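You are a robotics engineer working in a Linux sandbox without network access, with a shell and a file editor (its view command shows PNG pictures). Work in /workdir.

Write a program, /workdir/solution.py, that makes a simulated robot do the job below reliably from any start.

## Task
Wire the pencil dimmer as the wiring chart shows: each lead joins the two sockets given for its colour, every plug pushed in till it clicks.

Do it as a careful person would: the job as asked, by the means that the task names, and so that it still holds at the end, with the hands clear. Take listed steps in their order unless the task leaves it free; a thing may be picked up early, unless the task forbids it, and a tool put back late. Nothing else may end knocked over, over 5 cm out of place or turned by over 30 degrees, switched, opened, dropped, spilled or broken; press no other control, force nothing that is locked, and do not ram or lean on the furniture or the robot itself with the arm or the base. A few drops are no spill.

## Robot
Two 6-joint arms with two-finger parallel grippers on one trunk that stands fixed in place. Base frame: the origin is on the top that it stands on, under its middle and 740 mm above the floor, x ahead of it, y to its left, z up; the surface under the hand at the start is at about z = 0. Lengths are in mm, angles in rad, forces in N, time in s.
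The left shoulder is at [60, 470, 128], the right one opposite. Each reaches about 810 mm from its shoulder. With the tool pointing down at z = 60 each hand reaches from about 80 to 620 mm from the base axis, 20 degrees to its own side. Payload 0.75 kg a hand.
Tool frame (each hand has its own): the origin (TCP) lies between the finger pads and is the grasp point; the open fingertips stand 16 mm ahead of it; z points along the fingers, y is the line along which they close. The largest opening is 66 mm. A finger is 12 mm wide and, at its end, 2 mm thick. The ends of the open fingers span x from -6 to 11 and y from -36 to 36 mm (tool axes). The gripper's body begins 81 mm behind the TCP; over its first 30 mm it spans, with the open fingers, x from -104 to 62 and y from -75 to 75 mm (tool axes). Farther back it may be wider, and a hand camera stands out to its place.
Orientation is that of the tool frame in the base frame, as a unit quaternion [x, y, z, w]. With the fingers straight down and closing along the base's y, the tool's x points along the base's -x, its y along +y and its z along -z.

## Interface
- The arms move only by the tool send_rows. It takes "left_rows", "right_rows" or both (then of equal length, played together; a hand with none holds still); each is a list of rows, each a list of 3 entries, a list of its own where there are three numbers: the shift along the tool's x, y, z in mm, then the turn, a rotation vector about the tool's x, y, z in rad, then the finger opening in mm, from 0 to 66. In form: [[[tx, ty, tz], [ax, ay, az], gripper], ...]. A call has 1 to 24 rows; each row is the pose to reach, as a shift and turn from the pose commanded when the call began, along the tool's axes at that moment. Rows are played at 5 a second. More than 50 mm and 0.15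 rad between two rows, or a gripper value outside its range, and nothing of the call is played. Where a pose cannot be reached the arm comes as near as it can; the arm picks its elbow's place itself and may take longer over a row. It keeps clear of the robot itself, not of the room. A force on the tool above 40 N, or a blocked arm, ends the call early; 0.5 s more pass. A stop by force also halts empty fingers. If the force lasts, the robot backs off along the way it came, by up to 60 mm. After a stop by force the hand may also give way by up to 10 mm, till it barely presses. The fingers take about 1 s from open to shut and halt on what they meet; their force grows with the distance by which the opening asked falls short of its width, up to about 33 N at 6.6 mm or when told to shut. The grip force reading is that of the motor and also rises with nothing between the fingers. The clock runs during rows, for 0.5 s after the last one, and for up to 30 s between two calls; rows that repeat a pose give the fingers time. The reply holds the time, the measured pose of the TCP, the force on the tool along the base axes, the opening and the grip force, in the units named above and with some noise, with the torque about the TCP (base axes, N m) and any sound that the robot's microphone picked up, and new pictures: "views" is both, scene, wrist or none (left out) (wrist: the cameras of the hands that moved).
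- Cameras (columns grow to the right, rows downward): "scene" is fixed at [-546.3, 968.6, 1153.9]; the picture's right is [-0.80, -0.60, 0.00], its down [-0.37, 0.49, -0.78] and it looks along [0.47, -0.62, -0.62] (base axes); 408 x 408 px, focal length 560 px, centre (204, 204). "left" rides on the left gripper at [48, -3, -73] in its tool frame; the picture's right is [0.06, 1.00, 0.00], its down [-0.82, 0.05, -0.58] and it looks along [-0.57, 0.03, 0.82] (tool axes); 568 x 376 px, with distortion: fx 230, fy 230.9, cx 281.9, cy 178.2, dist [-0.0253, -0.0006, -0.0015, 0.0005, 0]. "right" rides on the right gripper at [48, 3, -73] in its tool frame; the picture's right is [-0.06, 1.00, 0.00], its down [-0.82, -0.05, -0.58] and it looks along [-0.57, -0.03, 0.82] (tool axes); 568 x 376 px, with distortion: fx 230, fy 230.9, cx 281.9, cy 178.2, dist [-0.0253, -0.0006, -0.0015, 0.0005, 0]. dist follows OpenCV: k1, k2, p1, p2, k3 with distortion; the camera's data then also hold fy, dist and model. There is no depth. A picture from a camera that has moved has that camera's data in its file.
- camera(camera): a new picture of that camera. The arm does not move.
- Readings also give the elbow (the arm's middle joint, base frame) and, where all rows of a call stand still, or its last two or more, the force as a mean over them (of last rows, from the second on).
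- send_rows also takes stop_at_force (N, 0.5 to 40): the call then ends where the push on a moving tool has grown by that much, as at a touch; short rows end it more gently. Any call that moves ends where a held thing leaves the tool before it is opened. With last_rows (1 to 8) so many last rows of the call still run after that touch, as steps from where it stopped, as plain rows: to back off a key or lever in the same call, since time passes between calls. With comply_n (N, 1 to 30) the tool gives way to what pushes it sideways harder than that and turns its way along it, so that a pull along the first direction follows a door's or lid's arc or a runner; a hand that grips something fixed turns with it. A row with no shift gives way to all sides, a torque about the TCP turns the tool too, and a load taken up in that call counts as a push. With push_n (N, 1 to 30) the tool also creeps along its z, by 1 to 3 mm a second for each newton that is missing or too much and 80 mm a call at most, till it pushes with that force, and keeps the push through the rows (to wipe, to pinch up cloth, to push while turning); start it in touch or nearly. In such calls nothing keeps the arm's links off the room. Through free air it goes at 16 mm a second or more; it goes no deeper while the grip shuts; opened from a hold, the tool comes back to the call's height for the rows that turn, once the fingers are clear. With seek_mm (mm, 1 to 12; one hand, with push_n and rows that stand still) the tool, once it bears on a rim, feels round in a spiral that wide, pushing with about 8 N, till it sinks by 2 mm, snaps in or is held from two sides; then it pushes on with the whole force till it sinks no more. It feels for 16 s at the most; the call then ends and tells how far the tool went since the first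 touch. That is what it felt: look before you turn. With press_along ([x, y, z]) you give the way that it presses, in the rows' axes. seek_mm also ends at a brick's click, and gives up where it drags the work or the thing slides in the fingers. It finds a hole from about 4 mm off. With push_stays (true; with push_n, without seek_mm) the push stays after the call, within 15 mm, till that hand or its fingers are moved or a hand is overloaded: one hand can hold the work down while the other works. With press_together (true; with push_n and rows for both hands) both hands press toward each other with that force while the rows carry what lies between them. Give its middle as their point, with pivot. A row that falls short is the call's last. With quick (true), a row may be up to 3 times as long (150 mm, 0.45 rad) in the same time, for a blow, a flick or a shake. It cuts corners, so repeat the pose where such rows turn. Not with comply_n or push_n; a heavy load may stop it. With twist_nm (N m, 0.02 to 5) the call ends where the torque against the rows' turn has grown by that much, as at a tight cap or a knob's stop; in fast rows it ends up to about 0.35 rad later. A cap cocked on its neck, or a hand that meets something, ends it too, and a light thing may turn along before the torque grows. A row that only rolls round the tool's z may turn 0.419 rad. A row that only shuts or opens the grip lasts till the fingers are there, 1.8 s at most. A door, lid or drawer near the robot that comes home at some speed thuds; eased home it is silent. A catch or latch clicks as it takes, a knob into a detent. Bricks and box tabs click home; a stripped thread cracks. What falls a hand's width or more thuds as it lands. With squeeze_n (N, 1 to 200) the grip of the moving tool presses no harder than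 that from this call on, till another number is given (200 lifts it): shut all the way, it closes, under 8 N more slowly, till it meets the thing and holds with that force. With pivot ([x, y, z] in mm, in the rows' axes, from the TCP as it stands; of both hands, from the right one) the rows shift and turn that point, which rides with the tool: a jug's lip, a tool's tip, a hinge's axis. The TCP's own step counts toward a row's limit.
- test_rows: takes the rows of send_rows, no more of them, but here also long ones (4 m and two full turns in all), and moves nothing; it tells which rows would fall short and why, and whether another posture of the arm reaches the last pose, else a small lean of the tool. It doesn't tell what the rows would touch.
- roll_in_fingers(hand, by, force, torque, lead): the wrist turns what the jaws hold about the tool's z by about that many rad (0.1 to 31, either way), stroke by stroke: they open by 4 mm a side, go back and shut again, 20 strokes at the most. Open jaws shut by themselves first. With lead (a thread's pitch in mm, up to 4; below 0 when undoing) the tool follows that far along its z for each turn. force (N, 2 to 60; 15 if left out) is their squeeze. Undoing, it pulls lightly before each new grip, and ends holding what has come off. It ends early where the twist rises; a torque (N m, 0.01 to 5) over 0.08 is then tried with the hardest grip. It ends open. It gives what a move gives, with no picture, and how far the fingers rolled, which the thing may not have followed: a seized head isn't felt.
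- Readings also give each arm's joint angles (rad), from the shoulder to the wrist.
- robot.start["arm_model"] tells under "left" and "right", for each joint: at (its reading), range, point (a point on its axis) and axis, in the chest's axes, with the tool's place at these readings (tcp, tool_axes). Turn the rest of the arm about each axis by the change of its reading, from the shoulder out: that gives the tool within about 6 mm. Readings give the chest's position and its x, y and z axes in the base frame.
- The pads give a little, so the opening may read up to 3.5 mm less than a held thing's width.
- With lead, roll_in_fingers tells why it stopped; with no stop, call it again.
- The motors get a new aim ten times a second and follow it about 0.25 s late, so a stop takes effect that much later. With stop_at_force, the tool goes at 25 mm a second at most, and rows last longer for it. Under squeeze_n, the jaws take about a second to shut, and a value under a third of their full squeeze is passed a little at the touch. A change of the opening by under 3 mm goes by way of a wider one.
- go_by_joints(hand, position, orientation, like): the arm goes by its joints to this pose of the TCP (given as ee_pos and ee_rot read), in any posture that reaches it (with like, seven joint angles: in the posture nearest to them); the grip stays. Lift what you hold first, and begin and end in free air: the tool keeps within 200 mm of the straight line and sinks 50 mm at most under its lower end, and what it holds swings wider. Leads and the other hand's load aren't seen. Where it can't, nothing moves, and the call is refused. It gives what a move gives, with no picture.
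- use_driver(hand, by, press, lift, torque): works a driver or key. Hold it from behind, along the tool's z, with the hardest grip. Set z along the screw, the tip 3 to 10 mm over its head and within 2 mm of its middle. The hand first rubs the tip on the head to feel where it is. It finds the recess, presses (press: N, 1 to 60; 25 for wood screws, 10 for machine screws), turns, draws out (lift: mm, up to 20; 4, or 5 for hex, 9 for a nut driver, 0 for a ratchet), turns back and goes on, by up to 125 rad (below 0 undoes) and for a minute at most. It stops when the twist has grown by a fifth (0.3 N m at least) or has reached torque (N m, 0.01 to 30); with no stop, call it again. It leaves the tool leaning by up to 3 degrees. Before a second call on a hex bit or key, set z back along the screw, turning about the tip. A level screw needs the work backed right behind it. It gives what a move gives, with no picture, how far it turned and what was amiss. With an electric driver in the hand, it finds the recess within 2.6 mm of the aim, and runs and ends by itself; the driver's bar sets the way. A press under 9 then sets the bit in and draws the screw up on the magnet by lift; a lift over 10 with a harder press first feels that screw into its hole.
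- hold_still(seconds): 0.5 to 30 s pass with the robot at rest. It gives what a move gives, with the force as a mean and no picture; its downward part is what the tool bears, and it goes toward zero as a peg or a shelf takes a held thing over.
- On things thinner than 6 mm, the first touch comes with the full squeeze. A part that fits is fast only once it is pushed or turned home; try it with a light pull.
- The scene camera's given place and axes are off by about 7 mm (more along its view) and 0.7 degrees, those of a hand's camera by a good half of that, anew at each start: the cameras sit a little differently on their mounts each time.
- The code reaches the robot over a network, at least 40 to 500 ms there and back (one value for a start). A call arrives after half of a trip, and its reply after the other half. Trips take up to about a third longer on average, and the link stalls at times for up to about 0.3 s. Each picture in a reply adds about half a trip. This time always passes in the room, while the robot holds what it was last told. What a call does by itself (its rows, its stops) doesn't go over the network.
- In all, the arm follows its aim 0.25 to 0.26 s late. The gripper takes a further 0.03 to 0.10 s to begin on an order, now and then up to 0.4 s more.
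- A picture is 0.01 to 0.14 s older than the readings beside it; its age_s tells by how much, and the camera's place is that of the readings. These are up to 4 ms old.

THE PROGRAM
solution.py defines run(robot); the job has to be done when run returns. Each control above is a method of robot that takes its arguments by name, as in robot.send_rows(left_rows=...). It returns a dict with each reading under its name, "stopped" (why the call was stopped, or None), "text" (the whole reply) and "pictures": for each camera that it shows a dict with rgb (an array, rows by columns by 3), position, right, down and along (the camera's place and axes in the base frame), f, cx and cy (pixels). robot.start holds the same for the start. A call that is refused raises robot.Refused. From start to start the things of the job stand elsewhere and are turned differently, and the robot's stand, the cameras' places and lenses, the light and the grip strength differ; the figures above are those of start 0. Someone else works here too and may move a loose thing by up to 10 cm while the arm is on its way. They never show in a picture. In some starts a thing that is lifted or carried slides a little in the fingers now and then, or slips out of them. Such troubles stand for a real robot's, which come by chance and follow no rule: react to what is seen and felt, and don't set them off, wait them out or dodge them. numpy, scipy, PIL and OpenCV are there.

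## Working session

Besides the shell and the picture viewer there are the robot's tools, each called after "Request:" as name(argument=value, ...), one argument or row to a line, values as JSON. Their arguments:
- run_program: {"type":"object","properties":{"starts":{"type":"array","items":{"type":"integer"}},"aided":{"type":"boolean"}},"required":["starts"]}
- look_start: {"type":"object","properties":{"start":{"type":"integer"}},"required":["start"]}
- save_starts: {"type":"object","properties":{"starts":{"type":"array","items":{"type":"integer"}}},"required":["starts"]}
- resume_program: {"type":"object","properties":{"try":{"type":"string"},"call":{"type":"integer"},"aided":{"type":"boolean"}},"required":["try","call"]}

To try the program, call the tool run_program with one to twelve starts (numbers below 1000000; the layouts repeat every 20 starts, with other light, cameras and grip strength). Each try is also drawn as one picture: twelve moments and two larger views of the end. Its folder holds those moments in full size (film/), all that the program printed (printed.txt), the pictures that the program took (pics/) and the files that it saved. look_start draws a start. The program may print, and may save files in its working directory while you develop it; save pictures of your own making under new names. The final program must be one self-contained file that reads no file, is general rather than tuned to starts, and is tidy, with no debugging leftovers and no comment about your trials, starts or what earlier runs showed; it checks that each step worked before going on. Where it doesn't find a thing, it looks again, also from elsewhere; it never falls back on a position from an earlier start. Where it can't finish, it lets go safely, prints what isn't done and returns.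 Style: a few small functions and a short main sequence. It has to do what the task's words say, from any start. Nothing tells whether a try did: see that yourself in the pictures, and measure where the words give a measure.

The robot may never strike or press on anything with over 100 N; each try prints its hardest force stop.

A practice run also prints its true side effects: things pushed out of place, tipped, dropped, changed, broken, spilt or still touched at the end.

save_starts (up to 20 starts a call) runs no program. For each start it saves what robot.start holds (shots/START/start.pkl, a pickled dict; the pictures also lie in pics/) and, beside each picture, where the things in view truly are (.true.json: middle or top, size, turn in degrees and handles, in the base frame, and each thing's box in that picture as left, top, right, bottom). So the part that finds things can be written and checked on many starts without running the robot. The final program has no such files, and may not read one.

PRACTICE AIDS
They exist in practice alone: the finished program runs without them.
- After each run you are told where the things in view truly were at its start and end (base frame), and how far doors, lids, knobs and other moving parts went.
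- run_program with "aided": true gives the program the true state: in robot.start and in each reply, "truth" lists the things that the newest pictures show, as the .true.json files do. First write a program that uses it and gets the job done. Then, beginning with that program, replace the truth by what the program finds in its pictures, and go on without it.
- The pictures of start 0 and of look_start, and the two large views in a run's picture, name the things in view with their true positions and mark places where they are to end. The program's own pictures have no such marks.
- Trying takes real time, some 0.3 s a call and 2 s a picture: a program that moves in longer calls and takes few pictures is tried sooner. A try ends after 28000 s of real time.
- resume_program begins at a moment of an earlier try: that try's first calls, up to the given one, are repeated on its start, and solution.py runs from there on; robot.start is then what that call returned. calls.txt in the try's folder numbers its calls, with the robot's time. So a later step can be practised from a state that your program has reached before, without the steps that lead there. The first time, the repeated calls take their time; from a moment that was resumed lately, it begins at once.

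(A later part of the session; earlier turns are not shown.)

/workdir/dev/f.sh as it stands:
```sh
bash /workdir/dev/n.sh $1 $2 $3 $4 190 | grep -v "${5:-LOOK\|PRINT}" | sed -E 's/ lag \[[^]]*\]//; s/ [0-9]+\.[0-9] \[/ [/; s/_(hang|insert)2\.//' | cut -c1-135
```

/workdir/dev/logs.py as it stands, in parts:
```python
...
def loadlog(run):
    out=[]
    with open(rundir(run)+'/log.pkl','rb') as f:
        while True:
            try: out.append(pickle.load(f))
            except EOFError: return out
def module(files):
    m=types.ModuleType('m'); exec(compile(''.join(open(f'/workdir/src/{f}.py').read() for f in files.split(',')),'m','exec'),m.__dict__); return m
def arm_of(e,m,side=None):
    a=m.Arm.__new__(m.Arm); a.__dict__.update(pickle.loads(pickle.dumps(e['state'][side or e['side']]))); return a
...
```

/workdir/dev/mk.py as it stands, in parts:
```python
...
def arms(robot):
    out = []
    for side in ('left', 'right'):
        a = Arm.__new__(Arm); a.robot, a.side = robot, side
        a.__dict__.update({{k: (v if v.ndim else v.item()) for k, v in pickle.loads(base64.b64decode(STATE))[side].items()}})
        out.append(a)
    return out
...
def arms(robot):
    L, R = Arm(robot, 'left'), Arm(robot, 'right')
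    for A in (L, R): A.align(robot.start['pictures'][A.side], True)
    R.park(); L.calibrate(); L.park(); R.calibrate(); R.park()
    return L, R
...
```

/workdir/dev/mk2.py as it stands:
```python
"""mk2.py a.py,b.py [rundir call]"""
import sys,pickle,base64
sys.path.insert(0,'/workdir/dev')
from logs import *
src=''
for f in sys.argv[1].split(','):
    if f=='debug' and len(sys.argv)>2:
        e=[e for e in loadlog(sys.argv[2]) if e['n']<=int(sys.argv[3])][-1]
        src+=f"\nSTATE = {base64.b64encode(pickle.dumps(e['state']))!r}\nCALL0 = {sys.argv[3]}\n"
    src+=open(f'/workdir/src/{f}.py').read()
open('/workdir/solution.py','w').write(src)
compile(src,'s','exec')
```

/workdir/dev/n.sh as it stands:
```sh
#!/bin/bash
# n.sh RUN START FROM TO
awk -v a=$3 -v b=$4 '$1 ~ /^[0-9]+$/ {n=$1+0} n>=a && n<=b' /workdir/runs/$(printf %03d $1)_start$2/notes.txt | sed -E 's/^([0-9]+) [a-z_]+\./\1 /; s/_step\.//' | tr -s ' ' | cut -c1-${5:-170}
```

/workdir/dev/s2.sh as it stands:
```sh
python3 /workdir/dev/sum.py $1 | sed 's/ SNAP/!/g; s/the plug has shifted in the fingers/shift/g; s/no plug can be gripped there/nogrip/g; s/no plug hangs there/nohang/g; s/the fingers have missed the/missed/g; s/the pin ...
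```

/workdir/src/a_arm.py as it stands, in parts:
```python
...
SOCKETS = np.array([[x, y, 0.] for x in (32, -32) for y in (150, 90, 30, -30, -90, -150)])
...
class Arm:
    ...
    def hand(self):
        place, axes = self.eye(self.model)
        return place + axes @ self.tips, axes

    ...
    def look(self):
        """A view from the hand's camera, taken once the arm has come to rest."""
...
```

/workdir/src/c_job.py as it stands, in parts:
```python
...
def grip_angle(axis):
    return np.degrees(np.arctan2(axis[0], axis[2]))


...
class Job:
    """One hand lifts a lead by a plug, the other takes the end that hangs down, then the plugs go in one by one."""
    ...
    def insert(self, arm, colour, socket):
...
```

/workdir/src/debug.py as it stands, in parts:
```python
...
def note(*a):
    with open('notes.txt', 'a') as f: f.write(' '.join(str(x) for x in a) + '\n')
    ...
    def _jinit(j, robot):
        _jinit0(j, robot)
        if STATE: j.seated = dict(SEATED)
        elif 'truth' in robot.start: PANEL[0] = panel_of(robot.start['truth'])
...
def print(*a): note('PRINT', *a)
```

Request:
run_program(
  starts=[100,101,102,105,106,107,111,113,116,117,118,119],
)

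```text
start 100: the program ran to its end; ended at 829 s after 533 calls; force stops 0; side effects: none; picture: runs/019_start100/film.png
truly, at the start (base frame, mm): red patch lead middle [237.0, 240.0, 15.0]; red banana plug middle [216.0, 147.0, 18.0], turned 178.0 degrees; red banana plug middle [258.0, 147.0, 18.0], turned 178.0 degrees; yellow patch lead middle [237.0, -429.0, 15.0]; yellow banana plug middle [216.0, -336.0, 18.0], turned 178.0 degrees; yellow banana plug middle [258.0, -336.0, 18.0], turned 178.0 degrees; green patch lead middle [335.0, 240.0, 15.0]; green banana plug middle [314.0, 147.0, 18.0], turned 178.0 degrees; green banana plug middle [356.0, 147.0, 18.0], turned 178.0 degrees; blue patch lead middle [335.0, -430.0, 15.0]; blue banana plug middle [314.0, -336.0, 18.0], turned 178.0 degrees; blue banana plug middle [356.0, -336.0, 18.0], turned 178.0 degrees; orange patch lead middle [433.0, 240.0, 15.0]; orange banana plug middle [412.0, 147.0, 18.0], turned 178.0 degrees; orange banana plug middle [454.0, 147.0, 18.0], turned 178.0 degrees; black patch lead middle [433.0, -429.0, 15.0]
truly, at the end (base frame, mm): red patch lead middle [367.0, 51.0, 79.0]; red banana plug middle [303.0, 55.0, 46.0], turned 134.0 degrees; red banana plug middle [367.0, 55.0, 46.0], turned 177.0 degrees; yellow patch lead middle [344.0, -76.0, 85.0]; yellow banana plug middle [303.0, -5.0, 46.0], turned 147.0 degrees; yellow banana plug middle [303.0, -125.0, 46.0], turned -1.0 degrees; green patch lead middle [334.0, -125.0, 68.0]; green banana plug middle [303.0, -65.0, 46.0], turned -180.0 degrees; green banana plug middle [302.0, -185.0, 46.0], turned -16.0 degrees; blue patch lead middle [370.0, -258.0, 76.0]; blue banana plug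 middle [302.0, -245.0, 46.0], turned 10.0 degrees; blue banana plug middle [366.0, -245.0, 46.0], turned -31.0 degrees; orange patch lead middle [404.0, -122.0, 65.0]; orange banana plug middle [367.0, -65.0, 46.0], turned 149.0 degrees; orange banana plug middle [366.0, -185.0, 46.0], turned -12.0 degrees; black patch lead middle [391.0, -87.0, 76.0]

start 101: the program ran to its end; ended at 747 s after 530 calls; force stops 0; side effects: none; picture: runs/019_start101/film.png
truly, at the start (base frame, mm): red patch lead middle [231.0, 239.0, 15.0]; red banana plug middle [210.0, 146.0, 18.0], turned 178.0 degrees; red banana plug middle [252.0, 146.0, 18.0], turned 178.0 degrees; yellow patch lead middle [229.0, -430.0, 15.0]; yellow banana plug middle [209.0, -337.0, 18.0], turned 178.0 degrees; yellow banana plug middle [251.0, -337.0, 18.0], turned 178.0 degrees; green patch lead middle [329.0, 239.0, 15.0]; green banana plug middle [308.0, 146.0, 18.0], turned 178.0 degrees; green banana plug middle [350.0, 146.0, 18.0], turned 178.0 degrees; blue patch lead middle [327.0, -430.0, 15.0]; blue banana plug middle [307.0, -337.0, 18.0], turned 178.0 degrees; blue banana plug middle [349.0, -337.0, 18.0], turned 178.0 degrees; orange patch lead middle [427.0, 239.0, 15.0]; orange banana plug middle [406.0, 146.0, 18.0], turned 178.0 degrees; orange banana plug middle [448.0, 146.0, 18.0], turned 178.0 degrees; black patch lead middle [425.0, -430.0, 15.0]
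truly, at the end (base frame, mm): red patch lead middle [361.0, 43.0, 77.0]; red banana plug middle [296.0, 55.0, 46.0], turned 134.0 degrees; red banana plug middle [360.0, 55.0, 46.0], turned 165.0 degrees; yellow patch lead middle [338.0, -75.0, 85.0]; yellow banana plug middle [296.0, -5.0, 46.0], turned 141.0 degrees; yellow banana plug middle [296.0, -125.0, 46.0], turned 0.0 degrees; green patch lead middle [323.0, -123.0, 68.0]; green banana plug middle [296.0, -65.0, 46.0], turned 180.0 degrees; green banana plug middle [296.0, -185.0, 46.0], turned -10.0 degrees; blue patch lead middle [363.0, -260.0, 77.0]; blue banana plug middle [296.0, -245.0, 46.0], turned 10.0 degrees; blue banana plug middle [360.0, -245.0, 46.0], turned -45.0 degrees; orange patch lead middle [398.0, -122.0, 65.0]; orange banana plug middle [360.0, -65.0, 46.0], turned 150.0 degrees; orange banana plug middle [360.0, -185.0, 46.0], turned -13.0 degrees; black patch lead middle [396.0, -74.0, 68.0]

start 102: the program ran to its end; ended at 1048 s after 643 calls; force stops 0; side effects: none; picture: runs/019_start102/film.png
truly, at the start (base frame, mm): red patch lead middle [237.0, 240.0, 15.0]; red banana plug middle [216.0, 147.0, 18.0], turned 178.0 degrees; red banana plug middle [258.0, 147.0, 18.0], turned 178.0 degrees; yellow patch lead middle [237.0, -429.0, 15.0]; yellow banana plug middle [216.0, -336.0, 18.0], turned 178.0 degrees; yellow banana plug middle [258.0, -336.0, 18.0], turned 178.0 degrees; green patch lead middle [335.0, 240.0, 15.0]; green banana plug middle [314.0, 147.0, 18.0], turned 178.0 degrees; green banana plug middle [356.0, 147.0, 18.0], turned 178.0 degrees; blue patch lead middle [335.0, -430.0, 15.0]; blue banana plug middle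 [314.0, -336.0, 18.0], turned 178.0 degrees; blue banana plug middle [356.0, -336.0, 18.0], turned 178.0 degrees; orange patch lead middle [433.0, 240.0, 15.0]; orange banana plug middle [412.0, 147.0, 18.0], turned 178.0 degrees; orange banana plug middle [454.0, 147.0, 18.0], turned 178.0 degrees; black patch lead middle [433.0, -429.0, 15.0]
truly, at the end (base frame, mm): red patch lead middle [372.0, 64.0, 76.0]; red banana plug middle [302.0, 55.0, 46.0], turned 133.0 degrees; red banana plug middle [366.0, 56.0, 46.0], turned 179.0 degrees; yellow patch lead middle [343.0, -75.0, 85.0]; yellow banana plug middle [302.0, -5.0, 46.0], turned 148.0 degrees; yellow banana plug middle [302.0, -125.0, 46.0], turned 0.0 degrees; green patch lead middle [331.0, -123.0, 68.0]; green banana plug middle [302.0, -65.0, 46.0], turned 179.0 degrees; green banana plug middle [302.0, -185.0, 46.0], turned -10.0 degrees; blue patch lead middle [370.0, -257.0, 75.0]; blue banana plug middle [303.0, -245.0, 46.0], turned 10.0 degrees; blue banana plug middle [367.0, -244.0, 46.0], turned -29.0 degrees; orange patch lead middle [404.0, -122.0, 65.0]; orange banana plug middle [366.0, -64.0, 46.0], turned 150.0 degrees; orange banana plug middle [366.0, -184.0, 46.0], turned -10.0 degrees; black patch lead middle [393.0, -89.0, 81.0]

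start 105: the program ran to its end; ended at 988 s after 569 calls; force stops 0; side effects: none; picture: runs/019_start105/film.png
truly, at the start (base frame, mm): red patch lead middle [237.0, 290.0, 15.0]; red banana plug middle [216.0, 197.0, 18.0], turned 178.0 degrees; red banana plug middle [258.0, 197.0, 18.0], turned 178.0 degrees; yellow patch lead middle [237.0, -379.0, 15.0]; yellow banana plug middle [216.0, -286.0, 18.0], turned 178.0 degrees; yellow banana plug middle [258.0, -286.0, 18.0], turned 178.0 degrees; green patch lead middle [335.0, 290.0, 15.0]; green banana plug middle [314.0, 197.0, 18.0], turned 178.0 degrees; green banana plug middle [356.0, 197.0, 18.0], turned 178.0 degrees; blue patch lead middle [335.0, -380.0, 15.0]; blue banana plug middle [314.0, -286.0, 18.0], turned 178.0 degrees; blue banana plug middle [356.0, -286.0, 18.0], turned 178.0 degrees; orange patch lead middle [433.0, 290.0, 15.0]; orange banana plug middle [412.0, 197.0, 18.0], turned 178.0 degrees; orange banana plug middle [454.0, 197.0, 18.0], turned 178.0 degrees; black patch lead middle [433.0, -379.0, 15.0]
truly, at the end (base frame, mm): red patch lead middle [366.0, 104.0, 77.0]; red banana plug middle [303.0, 105.0, 46.0], turned 136.0 degrees; red banana plug middle [367.0, 106.0, 46.0], turned -156.0 degrees; yellow patch lead middle [333.0, -23.0, 66.0]; yellow banana plug middle [303.0, -75.0, 46.0], turned 137.0 degrees; yellow banana plug middle [303.0, 45.0, 46.0], turned -123.0 degrees; green patch lead middle [331.0, -73.0, 68.0]; green banana plug middle [303.0, -15.0, 46.0], turned 180.0 degrees; green banana plug middle [303.0, -135.0, 46.0], turned -13.0 degrees; blue patch lead middle [372.0, -204.0, 74.0]; blue banana plug middle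 [303.0, -195.0, 46.0], turned 9.0 degrees; blue banana plug middle [367.0, -195.0, 46.0], turned -32.0 degrees; orange patch lead middle [404.0, -71.0, 65.0]; orange banana plug middle [367.0, -15.0, 46.0], turned 149.0 degrees; orange banana plug middle [367.0, -135.0, 46.0], turned -4.0 degrees; black patch lead middle [403.0, -24.0, 67.0]

start 106: the program ran to its end; ended at 1008 s after 598 calls; force stops 0; side effects: none; picture: runs/019_start106/film.png
truly, at the start (base frame, mm): red patch lead middle [237.0, 190.0, 15.0]; red banana plug middle [216.0, 97.0, 18.0], turned 178.0 degrees; red banana plug middle [258.0, 97.0, 18.0], turned 178.0 degrees; yellow patch lead middle [237.0, -479.0, 15.0]; yellow banana plug middle [216.0, -386.0, 18.0], turned 178.0 degrees; yellow banana plug middle [258.0, -386.0, 18.0], turned 178.0 degrees; green patch lead middle [335.0, 190.0, 15.0]; green banana plug middle [314.0, 97.0, 18.0], turned 178.0 degrees; green banana plug middle [356.0, 97.0, 18.0], turned 178.0 degrees; blue patch lead middle [335.0, -480.0, 15.0]; blue banana plug middle [314.0, -386.0, 18.0], turned 178.0 degrees; blue banana plug middle [356.0, -386.0, 18.0], turned 178.0 degrees; orange patch lead middle [433.0, 190.0, 15.0]; orange banana plug middle [412.0, 97.0, 18.0], turned 178.0 degrees; orange banana plug middle [454.0, 97.0, 18.0], turned 178.0 degrees; black patch lead middle [433.0, -479.0, 15.0]
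truly, at the end (base frame, mm): red patch lead middle [367.0, -2.0, 75.0]; red banana plug middle [303.0, 5.0, 46.0], turned 134.0 degrees; red banana plug middle [367.0, 5.0, 46.0], turned -158.0 degrees; yellow patch lead middle [344.0, -125.0, 86.0]; yellow banana plug middle [303.0, -55.0, 46.0], turned 147.0 degrees; yellow banana plug middle [303.0, -175.0, 46.0], turned 0.0 degrees; green patch lead middle [326.0, -182.0, 65.0]; green banana plug middle [303.0, -115.0, 46.0], turned 96.0 degrees; green banana plug middle [303.0, -235.0, 46.0], turned -20.0 degrees; blue patch lead middle [367.0, -315.0, 78.0]; blue banana plug middle [303.0, -295.0, 46.0], turned 0.0 degrees; blue banana plug middle [367.0, -295.0, 46.0], turned -50.0 degrees; orange patch lead middle [405.0, -172.0, 65.0]; orange banana plug middle [367.0, -115.0, 46.0], turned 149.0 degrees; orange banana plug middle [367.0, -235.0, 46.0], turned -18.0 degrees; black patch lead middle [394.0, -139.0, 81.0]

start 107: the program ran to its end; ended at 971 s after 536 calls; force stops 0; side effects: none; picture: runs/019_start107/film.png
truly, at the start (base frame, mm): red patch lead middle [229.0, 235.0, 15.0]; red banana plug middle [208.0, 142.0, 18.0], turned 178.0 degrees; red banana plug middle [250.0, 142.0, 18.0], turned 178.0 degrees; yellow patch lead middle [230.0, -434.0, 15.0]; yellow banana plug middle [208.0, -341.0, 18.0], turned 178.0 degrees; yellow banana plug middle [250.0, -341.0, 18.0], turned 178.0 degrees; green patch lead middle [327.0, 235.0, 15.0]; green banana plug middle [306.0, 142.0, 18.0], turned 178.0 degrees; green banana plug middle [348.0, 142.0, 18.0], turned 178.0 degrees; blue patch lead middle [328.0, -434.0, 15.0]; blue banana plug middle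 [306.0, -341.0, 18.0], turned 178.0 degrees; blue banana plug middle [348.0, -341.0, 18.0], turned 178.0 degrees; orange patch lead middle [424.0, 235.0, 15.0]; orange banana plug middle [404.0, 142.0, 18.0], turned 178.0 degrees; orange banana plug middle [446.0, 142.0, 18.0], turned 178.0 degrees; black patch lead middle [425.0, -434.0, 15.0]
truly, at the end (base frame, mm): red patch lead middle [360.0, 43.0, 81.0]; red banana plug middle [294.0, 51.0, 46.0], turned 135.0 degrees; red banana plug middle [358.0, 51.0, 46.0], turned 161.0 degrees; yellow patch lead middle [335.0, -80.0, 86.0]; yellow banana plug middle [294.0, -9.0, 46.0], turned 147.0 degrees; yellow banana plug middle [295.0, -129.0, 46.0], turned 0.0 degrees; green patch lead middle [318.0, -136.0, 64.0]; green banana plug middle [295.0, -69.0, 46.0], turned 92.0 degrees; green banana plug middle [295.0, -189.0, 46.0], turned -13.0 degrees; blue patch lead middle [363.0, -260.0, 75.0]; blue banana plug middle [295.0, -249.0, 46.0], turned 9.0 degrees; blue banana plug middle [359.0, -249.0, 46.0], turned -31.0 degrees; orange patch lead middle [397.0, -126.0, 65.0]; orange banana plug middle [359.0, -69.0, 46.0], turned 150.0 degrees; orange banana plug middle [359.0, -189.0, 46.0], turned -14.0 degrees; black patch lead middle [383.0, -92.0, 76.0]

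start 111: the program ran to its end; ended at 837 s after 562 calls; force stops 0; side effects: none; picture: runs/019_start111/film.png
truly, at the start (base frame, mm): red patch lead middle [237.0, 190.0, 15.0]; red banana plug middle [216.0, 97.0, 18.0], turned 178.0 degrees; red banana plug middle [258.0, 97.0, 18.0], turned 178.0 degrees; yellow patch lead middle [237.0, -479.0, 15.0]; yellow banana plug middle [216.0, -386.0, 18.0], turned 178.0 degrees; yellow banana plug middle [258.0, -386.0, 18.0], turned 178.0 degrees; green patch lead middle [335.0, 190.0, 15.0]; green banana plug middle [314.0, 97.0, 18.0], turned 178.0 degrees; green banana plug middle [356.0, 97.0, 18.0], turned 178.0 degrees; blue patch lead middle [335.0, -480.0, 15.0]; blue banana plug middle [314.0, -386.0, 18.0], turned 178.0 degrees; blue banana plug middle [356.0, -386.0, 18.0], turned 178.0 degrees; orange patch lead middle [433.0, 190.0, 15.0]; orange banana plug middle [412.0, 97.0, 18.0], turned 178.0 degrees; orange banana plug middle [454.0, 97.0, 18.0], turned 178.0 degrees; black patch lead middle [433.0, -479.0, 15.0]
truly, at the end (base frame, mm): red patch lead middle [369.0, -8.0, 77.0]; red banana plug middle [303.0, 5.0, 46.0], turned 135.0 degrees; red banana plug middle [367.0, 4.0, 46.0], turned 178.0 degrees; yellow patch lead middle [343.0, -125.0, 85.0]; yellow banana plug middle [303.0, -55.0, 46.0], turned 149.0 degrees; yellow banana plug middle [303.0, -175.0, 46.0], turned -1.0 degrees; green patch lead middle [328.0, -184.0, 64.0]; green banana plug middle [303.0, -115.0, 46.0], turned 96.0 degrees; green banana plug middle [303.0, -235.0, 46.0], turned -22.0 degrees; blue patch lead middle [372.0, -301.0, 74.0]; blue banana plug middle [303.0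, -295.0, 46.0], turned -1.0 degrees; blue banana plug middle [367.0, -295.0, 46.0], turned -7.0 degrees; orange patch lead middle [403.0, -171.0, 65.0]; orange banana plug middle [367.0, -115.0, 46.0], turned 150.0 degrees; orange banana plug middle [367.0, -235.0, 46.0], turned 5.0 degrees; black patch lead middle [391.0, -138.0, 76.0]

start 113: the program ran to its end; ended at 903 s after 611 calls; force stops 0; side effects: none; picture: runs/019_start113/film.png
truly, at the start (base frame, mm): red patch lead middle [237.0, 240.0, 15.0]; red banana plug middle [216.0, 146.0, 18.0], turned 178.0 degrees; red banana plug middle [258.0, 146.0, 18.0], turned 178.0 degrees; yellow patch lead middle [237.0, -430.0, 15.0]; yellow banana plug middle [216.0, -336.0, 18.0], turned 178.0 degrees; yellow banana plug middle [258.0, -336.0, 18.0], turned 178.0 degrees; green patch lead middle [335.0, 240.0, 15.0]; green banana plug middle [314.0, 146.0, 18.0], turned 178.0 degrees; green banana plug middle [356.0, 146.0, 18.0], turned 178.0 degrees; blue patch lead middle [335.0, -430.0, 15.0]; blue banana plug middle [314.0, -336.0, 18.0], turned 178.0 degrees; blue banana plug middle [356.0, -336.0, 18.0], turned 178.0 degrees; orange patch lead middle [433.0, 240.0, 15.0]; orange banana plug middle [412.0, 146.0, 18.0], turned 178.0 degrees; orange banana plug middle [454.0, 146.0, 18.0], turned 178.0 degrees; black patch lead middle [433.0, -430.0, 15.0]
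truly, at the end (base frame, mm): red patch lead middle [369.0, 46.0, 81.0]; red banana plug middle [303.0, 55.0, 46.0], turned 135.0 degrees; red banana plug middle [367.0, 55.0, 46.0], turned 156.0 degrees; yellow patch lead middle [345.0, -74.0, 86.0]; yellow banana plug middle [303.0, -5.0, 46.0], turned 148.0 degrees; yellow banana plug middle [303.0, -125.0, 46.0], turned -1.0 degrees; green patch lead middle [332.0, -123.0, 69.0]; green banana plug middle [303.0, -65.0, 46.0], turned -180.0 degrees; green banana plug middle [303.0, -185.0, 46.0], turned -14.0 degrees; blue patch lead middle [372.0, -254.0, 75.0]; blue banana plug middle [303.0, -245.0, 46.0], turned 10.0 degrees; blue banana plug middle [367.0, -245.0, 46.0], turned -31.0 degrees; orange patch lead middle [405.0, -122.0, 65.0]; orange banana plug middle [367.0, -65.0, 46.0], turned 150.0 degrees; orange banana plug middle [367.0, -185.0, 46.0], turned -14.0 degrees; black patch lead middle [394.0, -89.0, 82.0]

start 116: the program ran to its end; ended at 829 s after 528 calls; force stops 0; side effects: none; picture: runs/019_start116/film.png
truly, at the start (base frame, mm): red patch lead middle [237.0, 240.0, 15.0]; red banana plug middle [216.0, 147.0, 18.0], turned 178.0 degrees; red banana plug middle [258.0, 147.0, 18.0], turned 178.0 degrees; yellow patch lead middle [237.0, -429.0, 15.0]; yellow banana plug middle [216.0, -336.0, 18.0], turned 178.0 degrees; yellow banana plug middle [258.0, -336.0, 18.0], turned 178.0 degrees; green patch lead middle [335.0, 240.0, 15.0]; green banana plug middle [314.0, 147.0, 18.0], turned 178.0 degrees; green banana plug middle [356.0, 147.0, 18.0], turned 178.0 degrees; blue patch lead middle [335.0, -430.0, 15.0]; blue banana plug middle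 [314.0, -336.0, 18.0], turned 178.0 degrees; blue banana plug middle [356.0, -336.0, 18.0], turned 178.0 degrees; orange patch lead middle [433.0, 240.0, 15.0]; orange banana plug middle [412.0, 147.0, 18.0], turned 178.0 degrees; orange banana plug middle [454.0, 147.0, 18.0], turned 178.0 degrees; black patch lead middle [433.0, -429.0, 15.0]
truly, at the end (base frame, mm): red patch lead middle [368.0, 47.0, 78.0]; red banana plug middle [303.0, 55.0, 46.0], turned 135.0 degrees; red banana plug middle [367.0, 55.0, 46.0], turned 177.0 degrees; yellow patch lead middle [344.0, -75.0, 86.0]; yellow banana plug middle [303.0, -5.0, 46.0], turned 143.0 degrees; yellow banana plug middle [303.0, -125.0, 47.0], turned 0.0 degrees; green patch lead middle [329.0, -123.0, 67.0]; green banana plug middle [303.0, -65.0, 46.0], turned -180.0 degrees; green banana plug middle [303.0, -185.0, 46.0], turned -5.0 degrees; blue patch lead middle [373.0, -256.0, 78.0]; blue banana plug middle [303.0, -245.0, 46.0], turned 9.0 degrees; blue banana plug middle [367.0, -245.0, 46.0], turned -16.0 degrees; orange patch lead middle [405.0, -122.0, 66.0]; orange banana plug middle [367.0, -65.0, 46.0], turned 149.0 degrees; orange banana plug middle [367.0, -185.0, 46.0], turned -12.0 degrees; black patch lead middle [394.0, -89.0, 81.0]

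start 117: the program ran to its end; ended at 777 s after 560 calls; force stops 0; side effects: none; picture: runs/019_start117/film.png
truly, at the start (base frame, mm): red patch lead middle [237.0, 240.0, 15.0]; red banana plug middle [216.0, 147.0, 18.0], turned 178.0 degrees; red banana plug middle [258.0, 147.0, 18.0], turned 178.0 degrees; yellow patch lead middle [237.0, -429.0, 15.0]; yellow banana plug middle [216.0, -336.0, 18.0], turned 178.0 degrees; yellow banana plug middle [258.0, -336.0, 18.0], turned 178.0 degrees; green patch lead middle [335.0, 240.0, 15.0]; green banana plug middle [314.0, 147.0, 18.0], turned 178.0 degrees; green banana plug middle [356.0, 147.0, 18.0], turned 178.0 degrees; blue patch lead middle [335.0, -430.0, 15.0]; blue banana plug middle [314.0, -336.0, 18.0], turned 178.0 degrees; blue banana plug middle [356.0, -336.0, 18.0], turned 178.0 degrees; orange patch lead middle [433.0, 240.0, 15.0]; orange banana plug middle [412.0, 147.0, 18.0], turned 178.0 degrees; orange banana plug middle [454.0, 147.0, 18.0], turned 178.0 degrees; black patch lead middle [433.0, -429.0, 15.0]
truly, at the end (base frame, mm): red patch lead middle [367.0, 50.0, 79.0]; red banana plug middle [303.0, 55.0, 46.0], turned 132.0 degrees; red banana plug middle [367.0, 55.0, 46.0], turned -172.0 degrees; yellow patch lead middle [344.0, -75.0, 86.0]; yellow banana plug middle [303.0, -5.0, 46.0], turned 147.0 degrees; yellow banana plug middle [303.0, -125.0, 46.0], turned 1.0 degrees; green patch lead middle [332.0, -123.0, 69.0]; green banana plug middle [303.0, -65.0, 46.0], turned 180.0 degrees; green banana plug middle [303.0, -185.0, 46.0], turned -13.0 degrees; blue patch lead middle [370.0, -259.0, 75.0]; blue banana plug middle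 [303.0, -245.0, 46.0], turned 6.0 degrees; blue banana plug middle [367.0, -245.0, 46.0], turned -31.0 degrees; orange patch lead middle [404.0, -121.0, 66.0]; orange banana plug middle [367.0, -65.0, 46.0], turned 149.0 degrees; orange banana plug middle [367.0, -185.0, 46.0], turned -13.0 degrees; black patch lead middle [393.0, -88.0, 82.0]

start 118: the program ran to its end; ended at 1050 s after 893 calls; force stops 2, the hardest at 40 N; side effects: green patch b is still touched; green patch b does not stay where it was left; picture: runs/019_start118/film.png
truly, at the start (base frame, mm): red patch lead middle [237.0, 240.0, 15.0]; red banana plug middle [216.0, 146.0, 18.0], turned 178.0 degrees; red banana plug middle [258.0, 146.0, 18.0], turned 178.0 degrees; yellow patch lead middle [237.0, -430.0, 15.0]; yellow banana plug middle [216.0, -336.0, 18.0], turned 178.0 degrees; yellow banana plug middle [258.0, -336.0, 18.0], turned 178.0 degrees; green patch lead middle [335.0, 240.0, 15.0]; green banana plug middle [314.0, 146.0, 18.0], turned 178.0 degrees; green banana plug middle [356.0, 146.0, 18.0], turned 178.0 degrees; blue patch lead middle [335.0, -430.0, 15.0]; blue banana plug middle [314.0, -336.0, 18.0], turned 178.0 degrees; blue banana plug middle [356.0, -336.0, 18.0], turned 178.0 degrees; orange patch lead middle [433.0, 240.0, 15.0]; orange banana plug middle [412.0, 146.0, 18.0], turned 178.0 degrees; orange banana plug middle [454.0, 146.0, 18.0], turned 178.0 degrees; black patch lead middle [433.0, -430.0, 15.0]
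truly, at the end (base frame, mm): red patch lead middle [237.0, 240.0, 15.0]; red banana plug middle [216.0, 146.0, 18.0], turned 179.0 degrees; red banana plug middle [258.0, 147.0, 18.0], turned 172.0 degrees; yellow patch lead middle [237.0, -430.0, 15.0]; yellow banana plug middle [216.0, -337.0, 18.0], turned 179.0 degrees; yellow banana plug middle [258.0, -337.0, 18.0], turned 178.0 degrees; green patch lead middle [329.0, -143.0, 86.0]; green banana plug middle [301.0, -65.0, 50.0], turned 172.0 degrees; green banana plug middle [305.0, -182.0, 95.0], turned -109.0 degrees; blue patch lead middle [335.0, -430.0, 15.0]; blue banana plug middle [356.0, -337.0, 18.0], turned 176.0 degrees; orange patch lead middle [402.0, -119.0, 66.0]; orange banana plug middle [365.0, -65.0, 48.0], turned 150.0 degrees; orange banana plug middle [364.0, -185.0, 48.0], turned -12.0 degrees; black patch lead middle [395.0, -85.0, 76.0]; black banana plug middle [365.0, -126.0, 48.0], turned 30.0 degrees

start 119: the program ran to its end; ended at 821 s after 553 calls; force stops 0; side effects: none; picture: runs/019_start119/film.png
truly, at the start (base frame, mm): red patch lead middle [237.0, 190.0, 15.0]; red banana plug middle [216.0, 97.0, 18.0], turned 178.0 degrees; red banana plug middle [258.0, 97.0, 18.0], turned 178.0 degrees; yellow patch lead middle [237.0, -479.0, 15.0]; yellow banana plug middle [216.0, -386.0, 18.0], turned 178.0 degrees; yellow banana plug middle [258.0, -386.0, 18.0], turned 178.0 degrees; green patch lead middle [335.0, 190.0, 15.0]; green banana plug middle [314.0, 97.0, 18.0], turned 178.0 degrees; green banana plug middle [356.0, 97.0, 18.0], turned 178.0 degrees; blue patch lead middle [335.0, -480.0, 15.0]; blue banana plug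 middle [314.0, -386.0, 18.0], turned 178.0 degrees; blue banana plug middle [356.0, -386.0, 18.0], turned 178.0 degrees; orange patch lead middle [433.0, 190.0, 15.0]; orange banana plug middle [412.0, 97.0, 18.0], turned 178.0 degrees; orange banana plug middle [454.0, 97.0, 18.0], turned 178.0 degrees; black patch lead middle [433.0, -479.0, 15.0]
truly, at the end (base frame, mm): red patch lead middle [368.0, -3.0, 77.0]; red banana plug middle [303.0, 5.0, 46.0], turned 135.0 degrees; red banana plug middle [367.0, 5.0, 46.0], turned -161.0 degrees; yellow patch lead middle [345.0, -124.0, 84.0]; yellow banana plug middle [303.0, -55.0, 46.0], turned 147.0 degrees; yellow banana plug middle [303.0, -175.0, 46.0], turned 0.0 degrees; green patch lead middle [327.0, -182.0, 66.0]; green banana plug middle [303.0, -115.0, 46.0], turned 96.0 degrees; green banana plug middle [303.0, -235.0, 46.0], turned -22.0 degrees; blue patch lead middle [366.0, -318.0, 80.0]; blue banana plug middle [303.0, -295.0, 46.0], turned 0.0 degrees; blue banana plug middle [367.0, -295.0, 46.0], turned -49.0 degrees; orange patch lead middle [405.0, -170.0, 64.0]; orange banana plug middle [367.0, -115.0, 46.0], turned 149.0 degrees; orange banana plug middle [367.0, -235.0, 46.0], turned -20.0 degrees; black patch lead middle [398.0, -134.0, 76.0]
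```

```bash
cd /workdir && bash dev/s2.sh 019 | grep -v "Not wired: nothing"
```

```text
019_start100 chart ok 
019_start101 chart ok 
019_start102 chart ok 
019_start105 chart ok 
019_start106 chart ok 
  orange: |26 |65 |82 e1p3! |111 *nohole* |155 e0p6! 
019_start107 chart ok 
019_start111 chart ok 
019_start113 chart ok 
  black: |131 |144 |161 e0p1! |180 *nohole* |225 e0p1! 
019_start116 chart ok 
019_start117 chart ok 
019_start118 chart ok 
  green: |196 |209 |226 e0p2! |247 *nohole* |291 *nohole* |334 *noclick* |398 *shift* |409 |413 POP |437 *FORCE* |445 *FORCE* |452 |476 *nohole* |528 e1p1! |558 *nohole* |605 *shift* |616 *nohole* |662 *shift* |673 |677 POP |700 |720 e1p2! |756 *nohole* |800 *nohole* |844 *nohole* |887 *shift* 
  PRINT EXC       ^^^^^^^^^^^^^^^^^^^^^^^^^^^^^^ 
019_start119 chart ok 
```

```bash
cd /workdir && bash dev/f.sh 19 118 247 292 "PRINT|nudge" | head -40; python3 dev/logs.py 019:118 3 0.9 247-256 291-300
```

```text
247 go_near.go L [-71.9 31.5 119.6] F [ 1 -2 -6] w 27.7
STEP green [1, 2, 3, 4, 8] [None, (52, array([ 6.2, -0. , -2. ]))]
248 insert.move_both R [-26.5 -86.1 121. ] F [ 2 -1 6] w 11.3
248 insert.move_both L [-41.9 38.2 136.8] F [ 5 -17 0] w 27.7
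249 insert.measure_grip LOOK R moved [ 0.6 0.2 -0.2]
250 measure_grip.go R [-25.9 -87.1 86.9] F [0 2 6] w 11.3
251 insert.measure_grip LOOK R moved [ 0.3 0.6 -0.8]
252 measure_grip.go R [-25.2 -85.8 62.2] F [1 2 6] w 11.3
253 insert.measure_grip LOOK R moved [ 0.5 0.5 -0.5]
 FIND [249, 251, 253] green 1.20 [-32.6 -89.9 58.3] [ 1 2 -100] 
254 touch.nudge R [-24.2 -85.2 44.2] F [0 2 4] w 11.3
255 touch.nudge R [-22.9 -86. 37.9] F [-2 3 5] w 11.3
256 touch.nudge R [-24. -85.7 33.9] F [2 0 6] w 11.3
257 touch.nudge R [-23.7 -85.2 31.7] F [3 1 6] w 11.3
258 touch.nudge R [-23.3 -85.2 28.9] F [2 0 9] w 11.3
259 touch.press R [-23.3 -85. 28.8] F [ 2 3 12] w 11.3
260 touch.press R [-23.6 -85.3 28.4] F [ 1 1 11] w 10.9
261 touch.press R [-23.7 -85.2 28.3] F [1 1 9] w 10.9
262 touch.nudge R [-24.9 -86.4 38.1] F [-2 1 -9] w 10.9
263 touch.nudge R [-24.7 -86.2 35.8] F [2 1 6] w 10.9
264 touch.nudge R [-25.1 -85.9 31.9] F [0 2 3] w 10.9
265 touch.nudge R [-25. -84.7 31.7] F [1 0 6] w 10.9
266 touch.nudge R [-24.7 -86.2 30.4] F [2 6 1] w 10.9
267 touch.nudge R [-24.5 -85.3 28.5] F [ 0 -4 5] w 10.9
268 touch.press R [-24.6 -85.3 28.3] F [0 1 9] w 10.9
269 touch.press R [-24.7 -85.4 28.1] F [-1 5 11] w 10.9
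270 touch.press R [-24.7 -85.4 28.1] F [-1 5 12] w 10.9
271 touch.nudge R [-27. -85.4 39.7] F [-2 0 -9] w 10.9
272 touch.nudge R [-24.4 -86.2 37.7] F [2 2 6] w 10.9
273 touch.nudge R [-25.7 -86.3 34.1] F [3 1 6] w 10.9
274 touch.nudge R [-25.8 -87.1 30.9] F [-3 -1 5] w 10.9
275 touch.nudge R [-25. -85.6 27.9] F [0 0 7] w 10.9
276 touch.press R [-25. -85.6 27.8] F [ 2 2 12] w 10.9
277 touch.press R [-25.4 -86. 27.8] F [ 4 1 11] w 10.9
278 touch.press R [-25.6 -86.2 27.6] F [ 2 1 12] w 10.9
279 touch.nudge R [-26.4 -86.9 40. ] F [ 2 -1 -9] w 10.9
280 touch.nudge R [-26.1 -86.4 36.7] F [2 0 6] w 10.9
281 touch.nudge R [-26.8 -86.6 33.6] F [1 1 5] w 10.9
282 touch.nudge R [-26.6 -87.1 30.3] F [-2 -2 5] w 10.9
283 touch.nudge R [-25.6 -86.5 27.7] F [2 0 7] w 10.9
7
```

View /workdir/tmp/v.png

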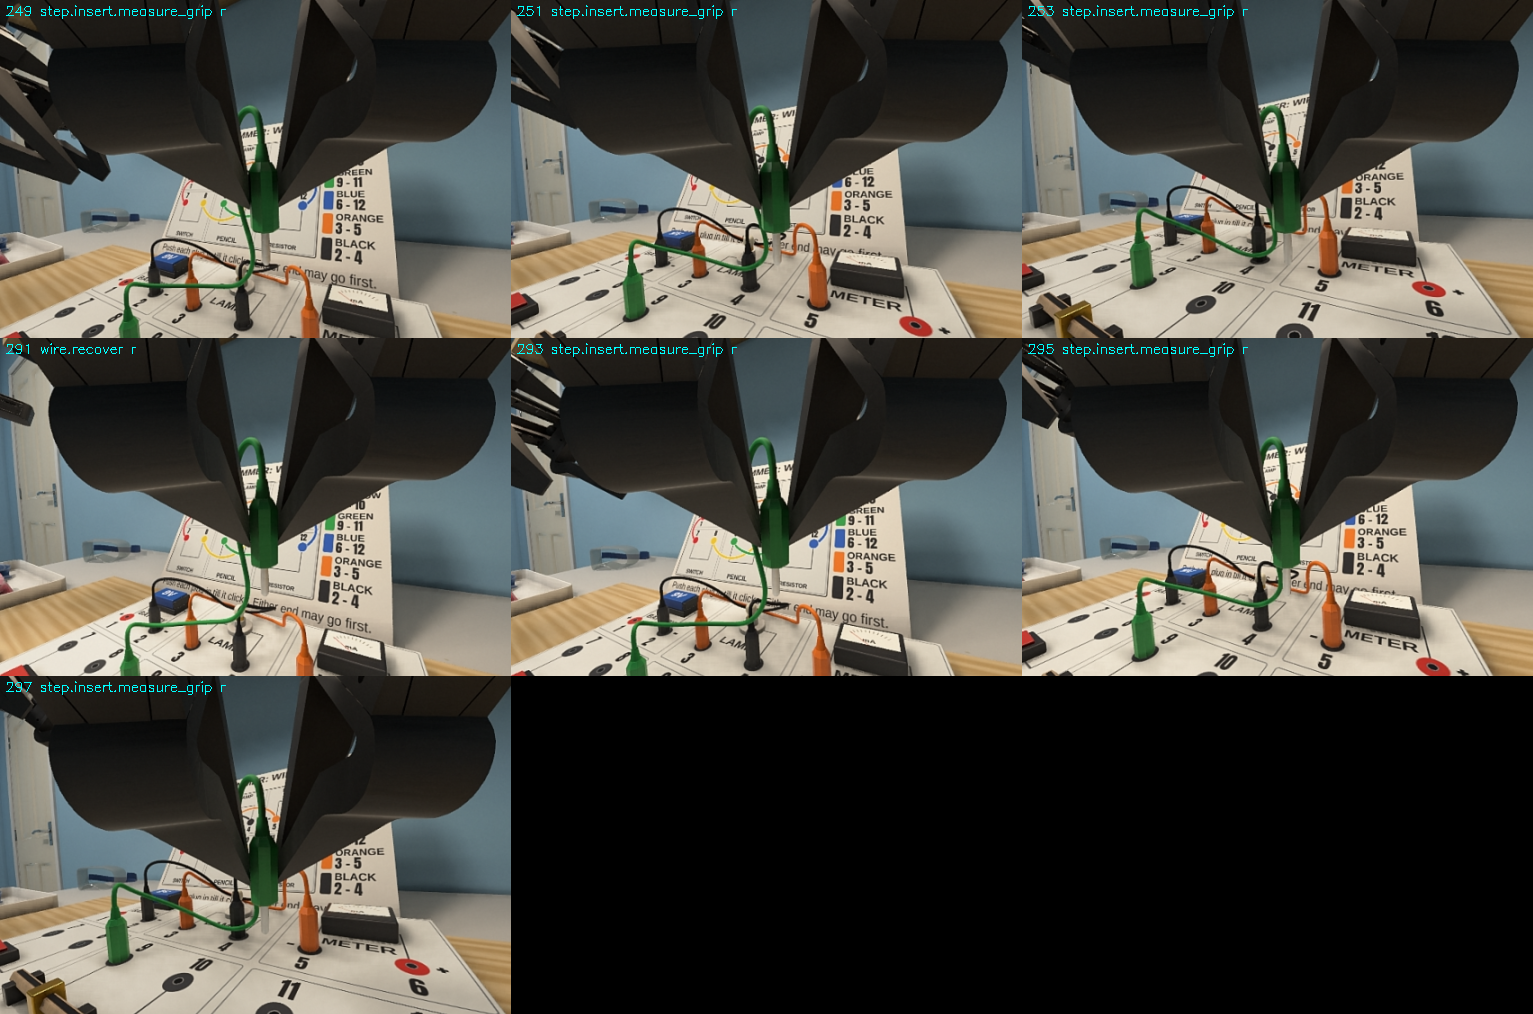

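```bash
cd /workdir && cat > dev/ins2.py <<'E'
"""ins2.py RUN:START [from to]: per insertion attempt: held estimate and tip offsets (forth, aside) of each touch"""
import sys; sys.path.insert(0,'/workdir/dev')
from logs import *
np.set_printoptions(precision=1,suppress=True,linewidth=220)
m=module('a_arm,b_see,c_job')
def attempts(run):
    L=loadlog(run); out=[]
    for i,(p,e,n) in enumerate(zip(L,L[1:],L[2:])):
        if p['tag'].endswith('measure_grip') and 'touch' in e['tag']:
            side=p['side']; a=arm_of(e,m,side); b=arm_of(p,m,side); cur=dict(n=e['n'],side=side,held=a.held,before=b.held,touch=[],click=None,tips=a.tips,e=p); out.append(cur)
        if out and (e['tag'].endswith('touch.press') or e['tag'].endswith('push_home.press')):
            a=arm_of(e,m,cur['side']); P,R=a.hand(); tip=P+R@(cur['held'][0]+25*cur['held'][1]); s=np.linalg.norm(m.SOCKETS-tip,axis=1).argmin(); cur['socket']=s+1
            d=np.array([np.cross(R[:,1],m.UP),R[:,1],m.UP])@(tip-m.SOCKETS[s])
            if e['tag'].endswith('touch.press') and n['tag']!=e['tag']: cur['touch'].append(d)
            if e['tag'].endswith('push_home.press') and n['tag'].endswith('leave'): cur['click']=d
    return out
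if __name__=='__main__':
    lo,hi=map(int,sys.argv[2:4]) if len(sys.argv)>2 else (0,9999)
    A=attempts(sys.argv[1])
    print({c['side']:c['tips'] for c in A})
    for c in A:
        if lo<=c['n']<=hi:
            t=lambda h:h[0]+25*h[1]
            print(c['n'],c['side'][0],'s',c.get('socket'),'tip',t(c['before']),'>',t(c['held']),'ang %.0f'%m.grip_angle(c['held'][1]),*c['touch'],'CLICK' if c['click'] is not None else '')
E
python3 dev/ins2.py 019:118 | tr -s ' '; python3 dev/ins2.py 019:106 0 240| tr -s ' '; python3 dev/ins2.py 019:113 0 300 | tr -s ' '
```

```text
{'left': array([-44.9, 1.2, 86.2]), 'right': array([-48.1, -5.6, 87.6])}
90 l s 3 tip [21.5 0. 16.4] > [21.4 -0.3 16.2] ang 47 [-1.6 -0.6 -8.7] CLICK
109 r s 5 tip [24.6 0. 13.3] > [26.2 -0.3 11.2] ang 51 [-1.8 0. -9.8] CLICK
162 l s 2 tip [28.6 -0. 12.8] > [28. -0.1 10.9] ang 52 [ -1.2 -0.3 -10.2] CLICK
182 r s 4 tip [19.3 -0. 16.9] > [20.4 -0.2 14.1] ang 47 [-1.5 -0.1 -4.4] CLICK
234 l s 9 tip [21.1 0. 17.9] > [20.9 -0.2 17.1] ang 48 [-0.6 -0.5 -9.3] CLICK
254 r s 11 tip [25.9 -0. 13.4] > [27.8 0. 10.2] ang 52 [ 0.8 -0.3 -0. ] [-0.3 0.2 -0.2] [-1.3 0. -0.7] [-2.4 -0.6 -1. ] 
298 r s 11 tip [27.8 0. 10.2] > [26.7 0.5 10.3] ang 52 [ 0.8 -1.3 -0.6] [-3.2 -0.3 -1.3] [-1. -1.3 -1.3] [ 3.1 -0.5 -1.2] 
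341 r s 11 tip [26.7 0.5 10.3] > [27.7 1.2 5.7] ang 56 [ 0.8 0.3 -1.7] [ 2.3 0. -2.7] [-1.1 0.7 -3.8] [-1.9 -3. -5.3] 
484 l s 9 tip [24.3 0. 15.1] > [25.1 0.3 13.2] ang 49 [ 1.4 -2.5 6.2] [ 0.7 -1.5 6.3] [ 1.6 -0.4 5.9] [-0. -1.1 6.2] 
535 l s 9 tip [25.1 0.3 13.2] > [24.7 0.2 14. ] ang 49 [ 0.1 -0.8 5.1] [-2. 0.8 -6.5] CLICK
565 r s 11 tip [25.5 0. 12.5] > [27.3 -0.1 10.2] ang 51 [ 0.6 -0. 2.2] [0.2 0.9 2. ] [0.5 0.4 1. ] [-1.1 -0.1 -0.8] 
623 r s 11 tip [18.3 0.5 15.6] > [18.2 0.4 15.8] ang 36 [0.7 1.1 1.5] [0.4 0.7 0.6] [-1.3 -0.2 -1. ] [ 1.2 -0.6 -2.5] 
728 l s 9 tip [23.3 0. 14.3] > [22.9 0.3 8. ] ang 48 [ 0.7 -1.1 3.1] [-2.7 1.2 -5.3] CLICK
763 r s 11 tip [24. -0. 13.1] > [22. 0.1 13.6] ang 49 [ 0.6 -0. 2.7] [ 0.2 -0.1 2.7] [ 0.2 -0.8 2.3] [ 0. -0.5 2.2] 
807 r s 11 tip [22. 0.1 13.6] > [19.2 0.5 15.6] ang 45 [1. 0.3 2.8] [0.1 0.5 2.5] [-0.7 -0. 2.1] [-0.6 0.6 1.9] 
851 r s 11 tip [19.2 0.5 15.6] > [16.4 0.6 20.1] ang 44 [1. 0.7 0.4] [-0.5 0.1 0.1] [ 1.6 -0.6 -0.2] [-1.8 -0.2 -0.3] 
{'left': array([-43.4, 1.1, 88.5]), 'right': array([-42.2, -2.8, 84.8])}
90 l s 3 tip [23.4 0. 16.5] > [23.2 -0.1 17. ] ang 49 [ 0.9 -0.5 -0. ] [-2. -0.2 -9.9] CLICK
118 r s 5 tip [24.9 -0. 14. ] > [25.6 0.2 11.2] ang 52 [0.8 0.1 0.4] [-0.8 -0.3 -0. ] [ 1.8 0.4 -0.3] [ 0.3 2.3 -0.4] 
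162 r s 5 tip [25.6 0.2 11.2] > [22.2 0. 14.9] ang 51 [-1.6 0.2 -7.2] CLICK
{'left': array([-44.2, 4.6, 87.7]), 'right': array([-51.4, -0.5, 94.7])}
90 l s 3 tip [21.8 0. 16.4] > [22.7 0.1 16.1] ang 49 [ -1.6 -0.8 -10.2] CLICK
109 r s 5 tip [26.6 0. 13.4] > [26.9 0.1 10.6] ang 52 [-3.1 0.1 -8.5] CLICK
169 l s 2 tip [26.2 0. 13.4] > [26.3 -0. 11. ] ang 52 [-2.4 -1. -9.3] CLICK
187 r s 4 tip [21.9 0. 17.5] > [24.2 0.3 13.8] ang 51 [0.2 0.3 0.2] [-1.4 -0.9 0.1] [ 1.1 -1.3 -0.1] [-2.6 0.5 -0.3] 
232 r s 4 tip [24.2 0.3 13.8] > [20.4 0.1 17.2] ang 48 [-1.9 0.1 -6.1] CLICK
```

```bash
cd /workdir && sed -i 's/        if STATE: j.seated = dict(SEATED)/        if STATE: j.seated = j.arms[1].seated = j.arms[0].seated/' src/debug.py && cat > src/x3.py <<'E'

def run(robot):
    job = Job(robot)
    for a in job.arms[::-1]:
        v = a.look()
        note(a.side, 'hand', a.hand()[0], 'held', a.held)
        for t in v.truth:
            if t['name'].endswith('plug') and t['centre'][2] > 55:
                note('  ', t)
                for l in v.truth:
                    if l['name'] == t['name'].split()[0] + ' patch lead': note('  ', l['corners'][:2], l['corners'][-2:])
E
python3 dev/mk2.py a_arm,b_see,c_job,x3,debug 019:106 117; sed -n 115,119p runs/019_start106/calls.txt | cut -c1-150; bash dev/f.sh 19 106 116 118
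```

```text
115 198.5 s camera
116 200.0 s send_rows
117 200.8 s camera
118 202.3 s send_rows
119 203.4 s send_rows
116 measure_grip.go R [ 37. -86.5 60.5] F [1 2 4] w 11.6
 FIND [113, 115, 117] orange 1.25 [ 33.6 -91.7 56.9] [ 1 2 -100] 
118 touch.nudge R [ 37.8 -85.3 43. ] F [2 2 5] w 11.6
```

Request:
resume_program(
  try="019_start106",
  call=117,
  aided=true,
)

```text
start 106: the program ran to its end; ended at 203 s after 2 calls; force stops 0; side effects: orange patch b is still touched; picture: runs/020_start106/film.png
truly, at the start (base frame, mm): red patch lead middle [237.0, 190.0, 15.0]; red banana plug middle [216.0, 97.0, 18.0], turned 178.0 degrees; red banana plug middle [258.0, 97.0, 18.0], turned 178.0 degrees; yellow patch lead middle [237.0, -479.0, 15.0]; yellow banana plug middle [216.0, -386.0, 18.0], turned 178.0 degrees; yellow banana plug middle [258.0, -386.0, 18.0], turned 178.0 degrees; green patch lead middle [335.0, 190.0, 15.0]; green banana plug middle [314.0, 97.0, 18.0], turned 178.0 degrees; green banana plug middle [356.0, 97.0, 18.0], turned 178.0 degrees; blue patch lead middle [335.0, -480.0, 15.0]; blue banana plug middle [314.0, -386.0, 18.0], turned 178.0 degrees; blue banana plug middle [356.0, -386.0, 18.0], turned 178.0 degrees; orange patch lead middle [433.0, 190.0, 15.0]; orange banana plug middle [412.0, 97.0, 18.0], turned 178.0 degrees; orange banana plug middle [454.0, 97.0, 18.0], turned 178.0 degrees; black patch lead middle [433.0, -479.0, 15.0]
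truly, at the end (base frame, mm): red patch lead middle [237.0, 190.0, 15.0]; red banana plug middle [216.0, 97.0, 18.0], turned 176.0 degrees; red banana plug middle [258.0, 97.0, 18.0], turned 175.0 degrees; yellow patch lead middle [237.0, -479.0, 15.0]; yellow banana plug middle [216.0, -386.0, 18.0], turned 178.0 degrees; yellow banana plug middle [258.0, -386.0, 18.0], turned 179.0 degrees; green patch lead middle [335.0, 190.0, 15.0]; green banana plug middle [314.0, 97.0, 18.0], turned 175.0 degrees; green banana plug middle [356.0, 97.0, 18.0], turned 175.0 degrees; blue patch lead middle [335.0, -480.0, 15.0]; blue banana plug middle [314.0, -386.0, 18.0], turned 179.0 degrees; blue banana plug middle [356.0, -386.0, 18.0], turned 179.0 degrees; orange patch lead middle [393.0, -180.0, 85.0]; orange banana plug middle [367.0, -115.0, 46.0], turned 149.0 degrees; orange banana plug middle [369.0, -236.0, 93.0], turned 17.0 degrees; black banana plug middle [454.0, -386.0, 18.0], turned 179.0 degrees
```

```bash
cd /workdir && cat runs/020_start106/notes.txt | cut -c1-330; python3 dev/logs.py 020:106 2 1.3; bash dev/f.sh 19 106 153 172 "PRINT|LOOK" | head -24
```

```text
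118  LOOK R moved [-0.2 -0.1 -0.2]
right hand [ 37.8 -86.6  58.9] held (array([ 5.2, -0. , -1.4]), array([ 0.8, -0. ,  0.6]))
   {'name': 'orange banana plug', 'centre': [369.0, -236.0, 93.0], 'size': [12.0, 12.0, 51.0], 'yaw': 17.0, 'tilt': 0, 'foot_top_z': [68.0, 119.0]}
   [[366.0, -114.0, 76.0], [369.0, -236.0, 120.0]] [[411.0, -209.0, 58.0], [390.0, -123.0, 81.0]]
119  LOOK L moved [0.6 1.2 1. ]
left hand [ 22.3  38.2 131.2] held None
   {'name': 'orange banana plug', 'centre': [369.0, -236.0, 93.0], 'size': [12.0, 12.0, 51.0], 'yaw': 17.0, 'tilt': 0, 'foot_top_z': [67.0, 118.0]}
   [[366.0, -114.0, 76.0], [369.0, -236.0, 119.0]] [[411.0, -209.0, 58.0], [390.0, -123.0, 81.0]]
cpu 0.300889383
2
153 recover.park L [-75. 439.4 167. ] F [ 8 -8 4] w 66.0
154 go_near.go R [ 33.9 -84.3 127.9] F [ 0 -1 -9] w 10.9
155 recover LOOK R moved [ 0.2 -0.6 -0.6]
STEP orange [2] [None, (52, array([ 5.9, 0.1, -4.1]))]
156 insert.move_both R [ 40.4 -88. 118.9] F [1 1 5] w 10.9
156 insert.move_both L [ 22.9 43.7 151.5] F [-8 17 -2] w 66.0
157 insert.measure_grip LOOK R moved [ 0.3 0. -0.9]
158 measure_grip.go R [ 41.3 -85.9 84.8] F [1 2 5] w 10.9
159 insert.measure_grip LOOK R moved [ 0.2 -0.6 -1.4]
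160 measure_grip.go R [ 40.3 -85.3 59. ] F [3 0 5] w 10.9
161 insert.measure_grip LOOK R moved [ 0.2 0.1 -1. ]
 FIND [157, 159, 161] orange 1.15 [ 37.9 -86.4 56.2] [ 4 2 -100] 
162 touch.nudge R [ 32.8 -89. 41.8] F [1 2 4] w 10.9
163 touch.nudge R [ 31.7 -90.4 34.3] F [-1 -2 3] w 10.9
164 touch.nudge R [ 33.7 -88.5 32.1] F [-6 -5 4] w 10.9
165 touch.nudge R [ 34.3 -88.8 30.2] F [ 2 -1 5] w 10.9
166 touch.nudge R [ 33. -89.5 25.1] F [2 2 6] w 10.9
167 touch.press R [ 32.3 -89.3 22.2] F [4 3 8] w 10.9
168 touch.press R [ 32.7 -89.4 19.4] F [5 3 7] w 10.9
169 push_home.press R [ 33.8 -89.3 17.2] F [ 2 -1 18] w 10.9
170 push_home.press R [ 33.8 -89.3 16.3] F [ 6 1 15] w 10.9
171 push_home.press R [ 33.7 -89.4 15.9] F [ 5 2 22] w 10.9
172 push_home.press R [ 33.2 -89.7 15.4] F [ 5 1 18] w 11.2
```

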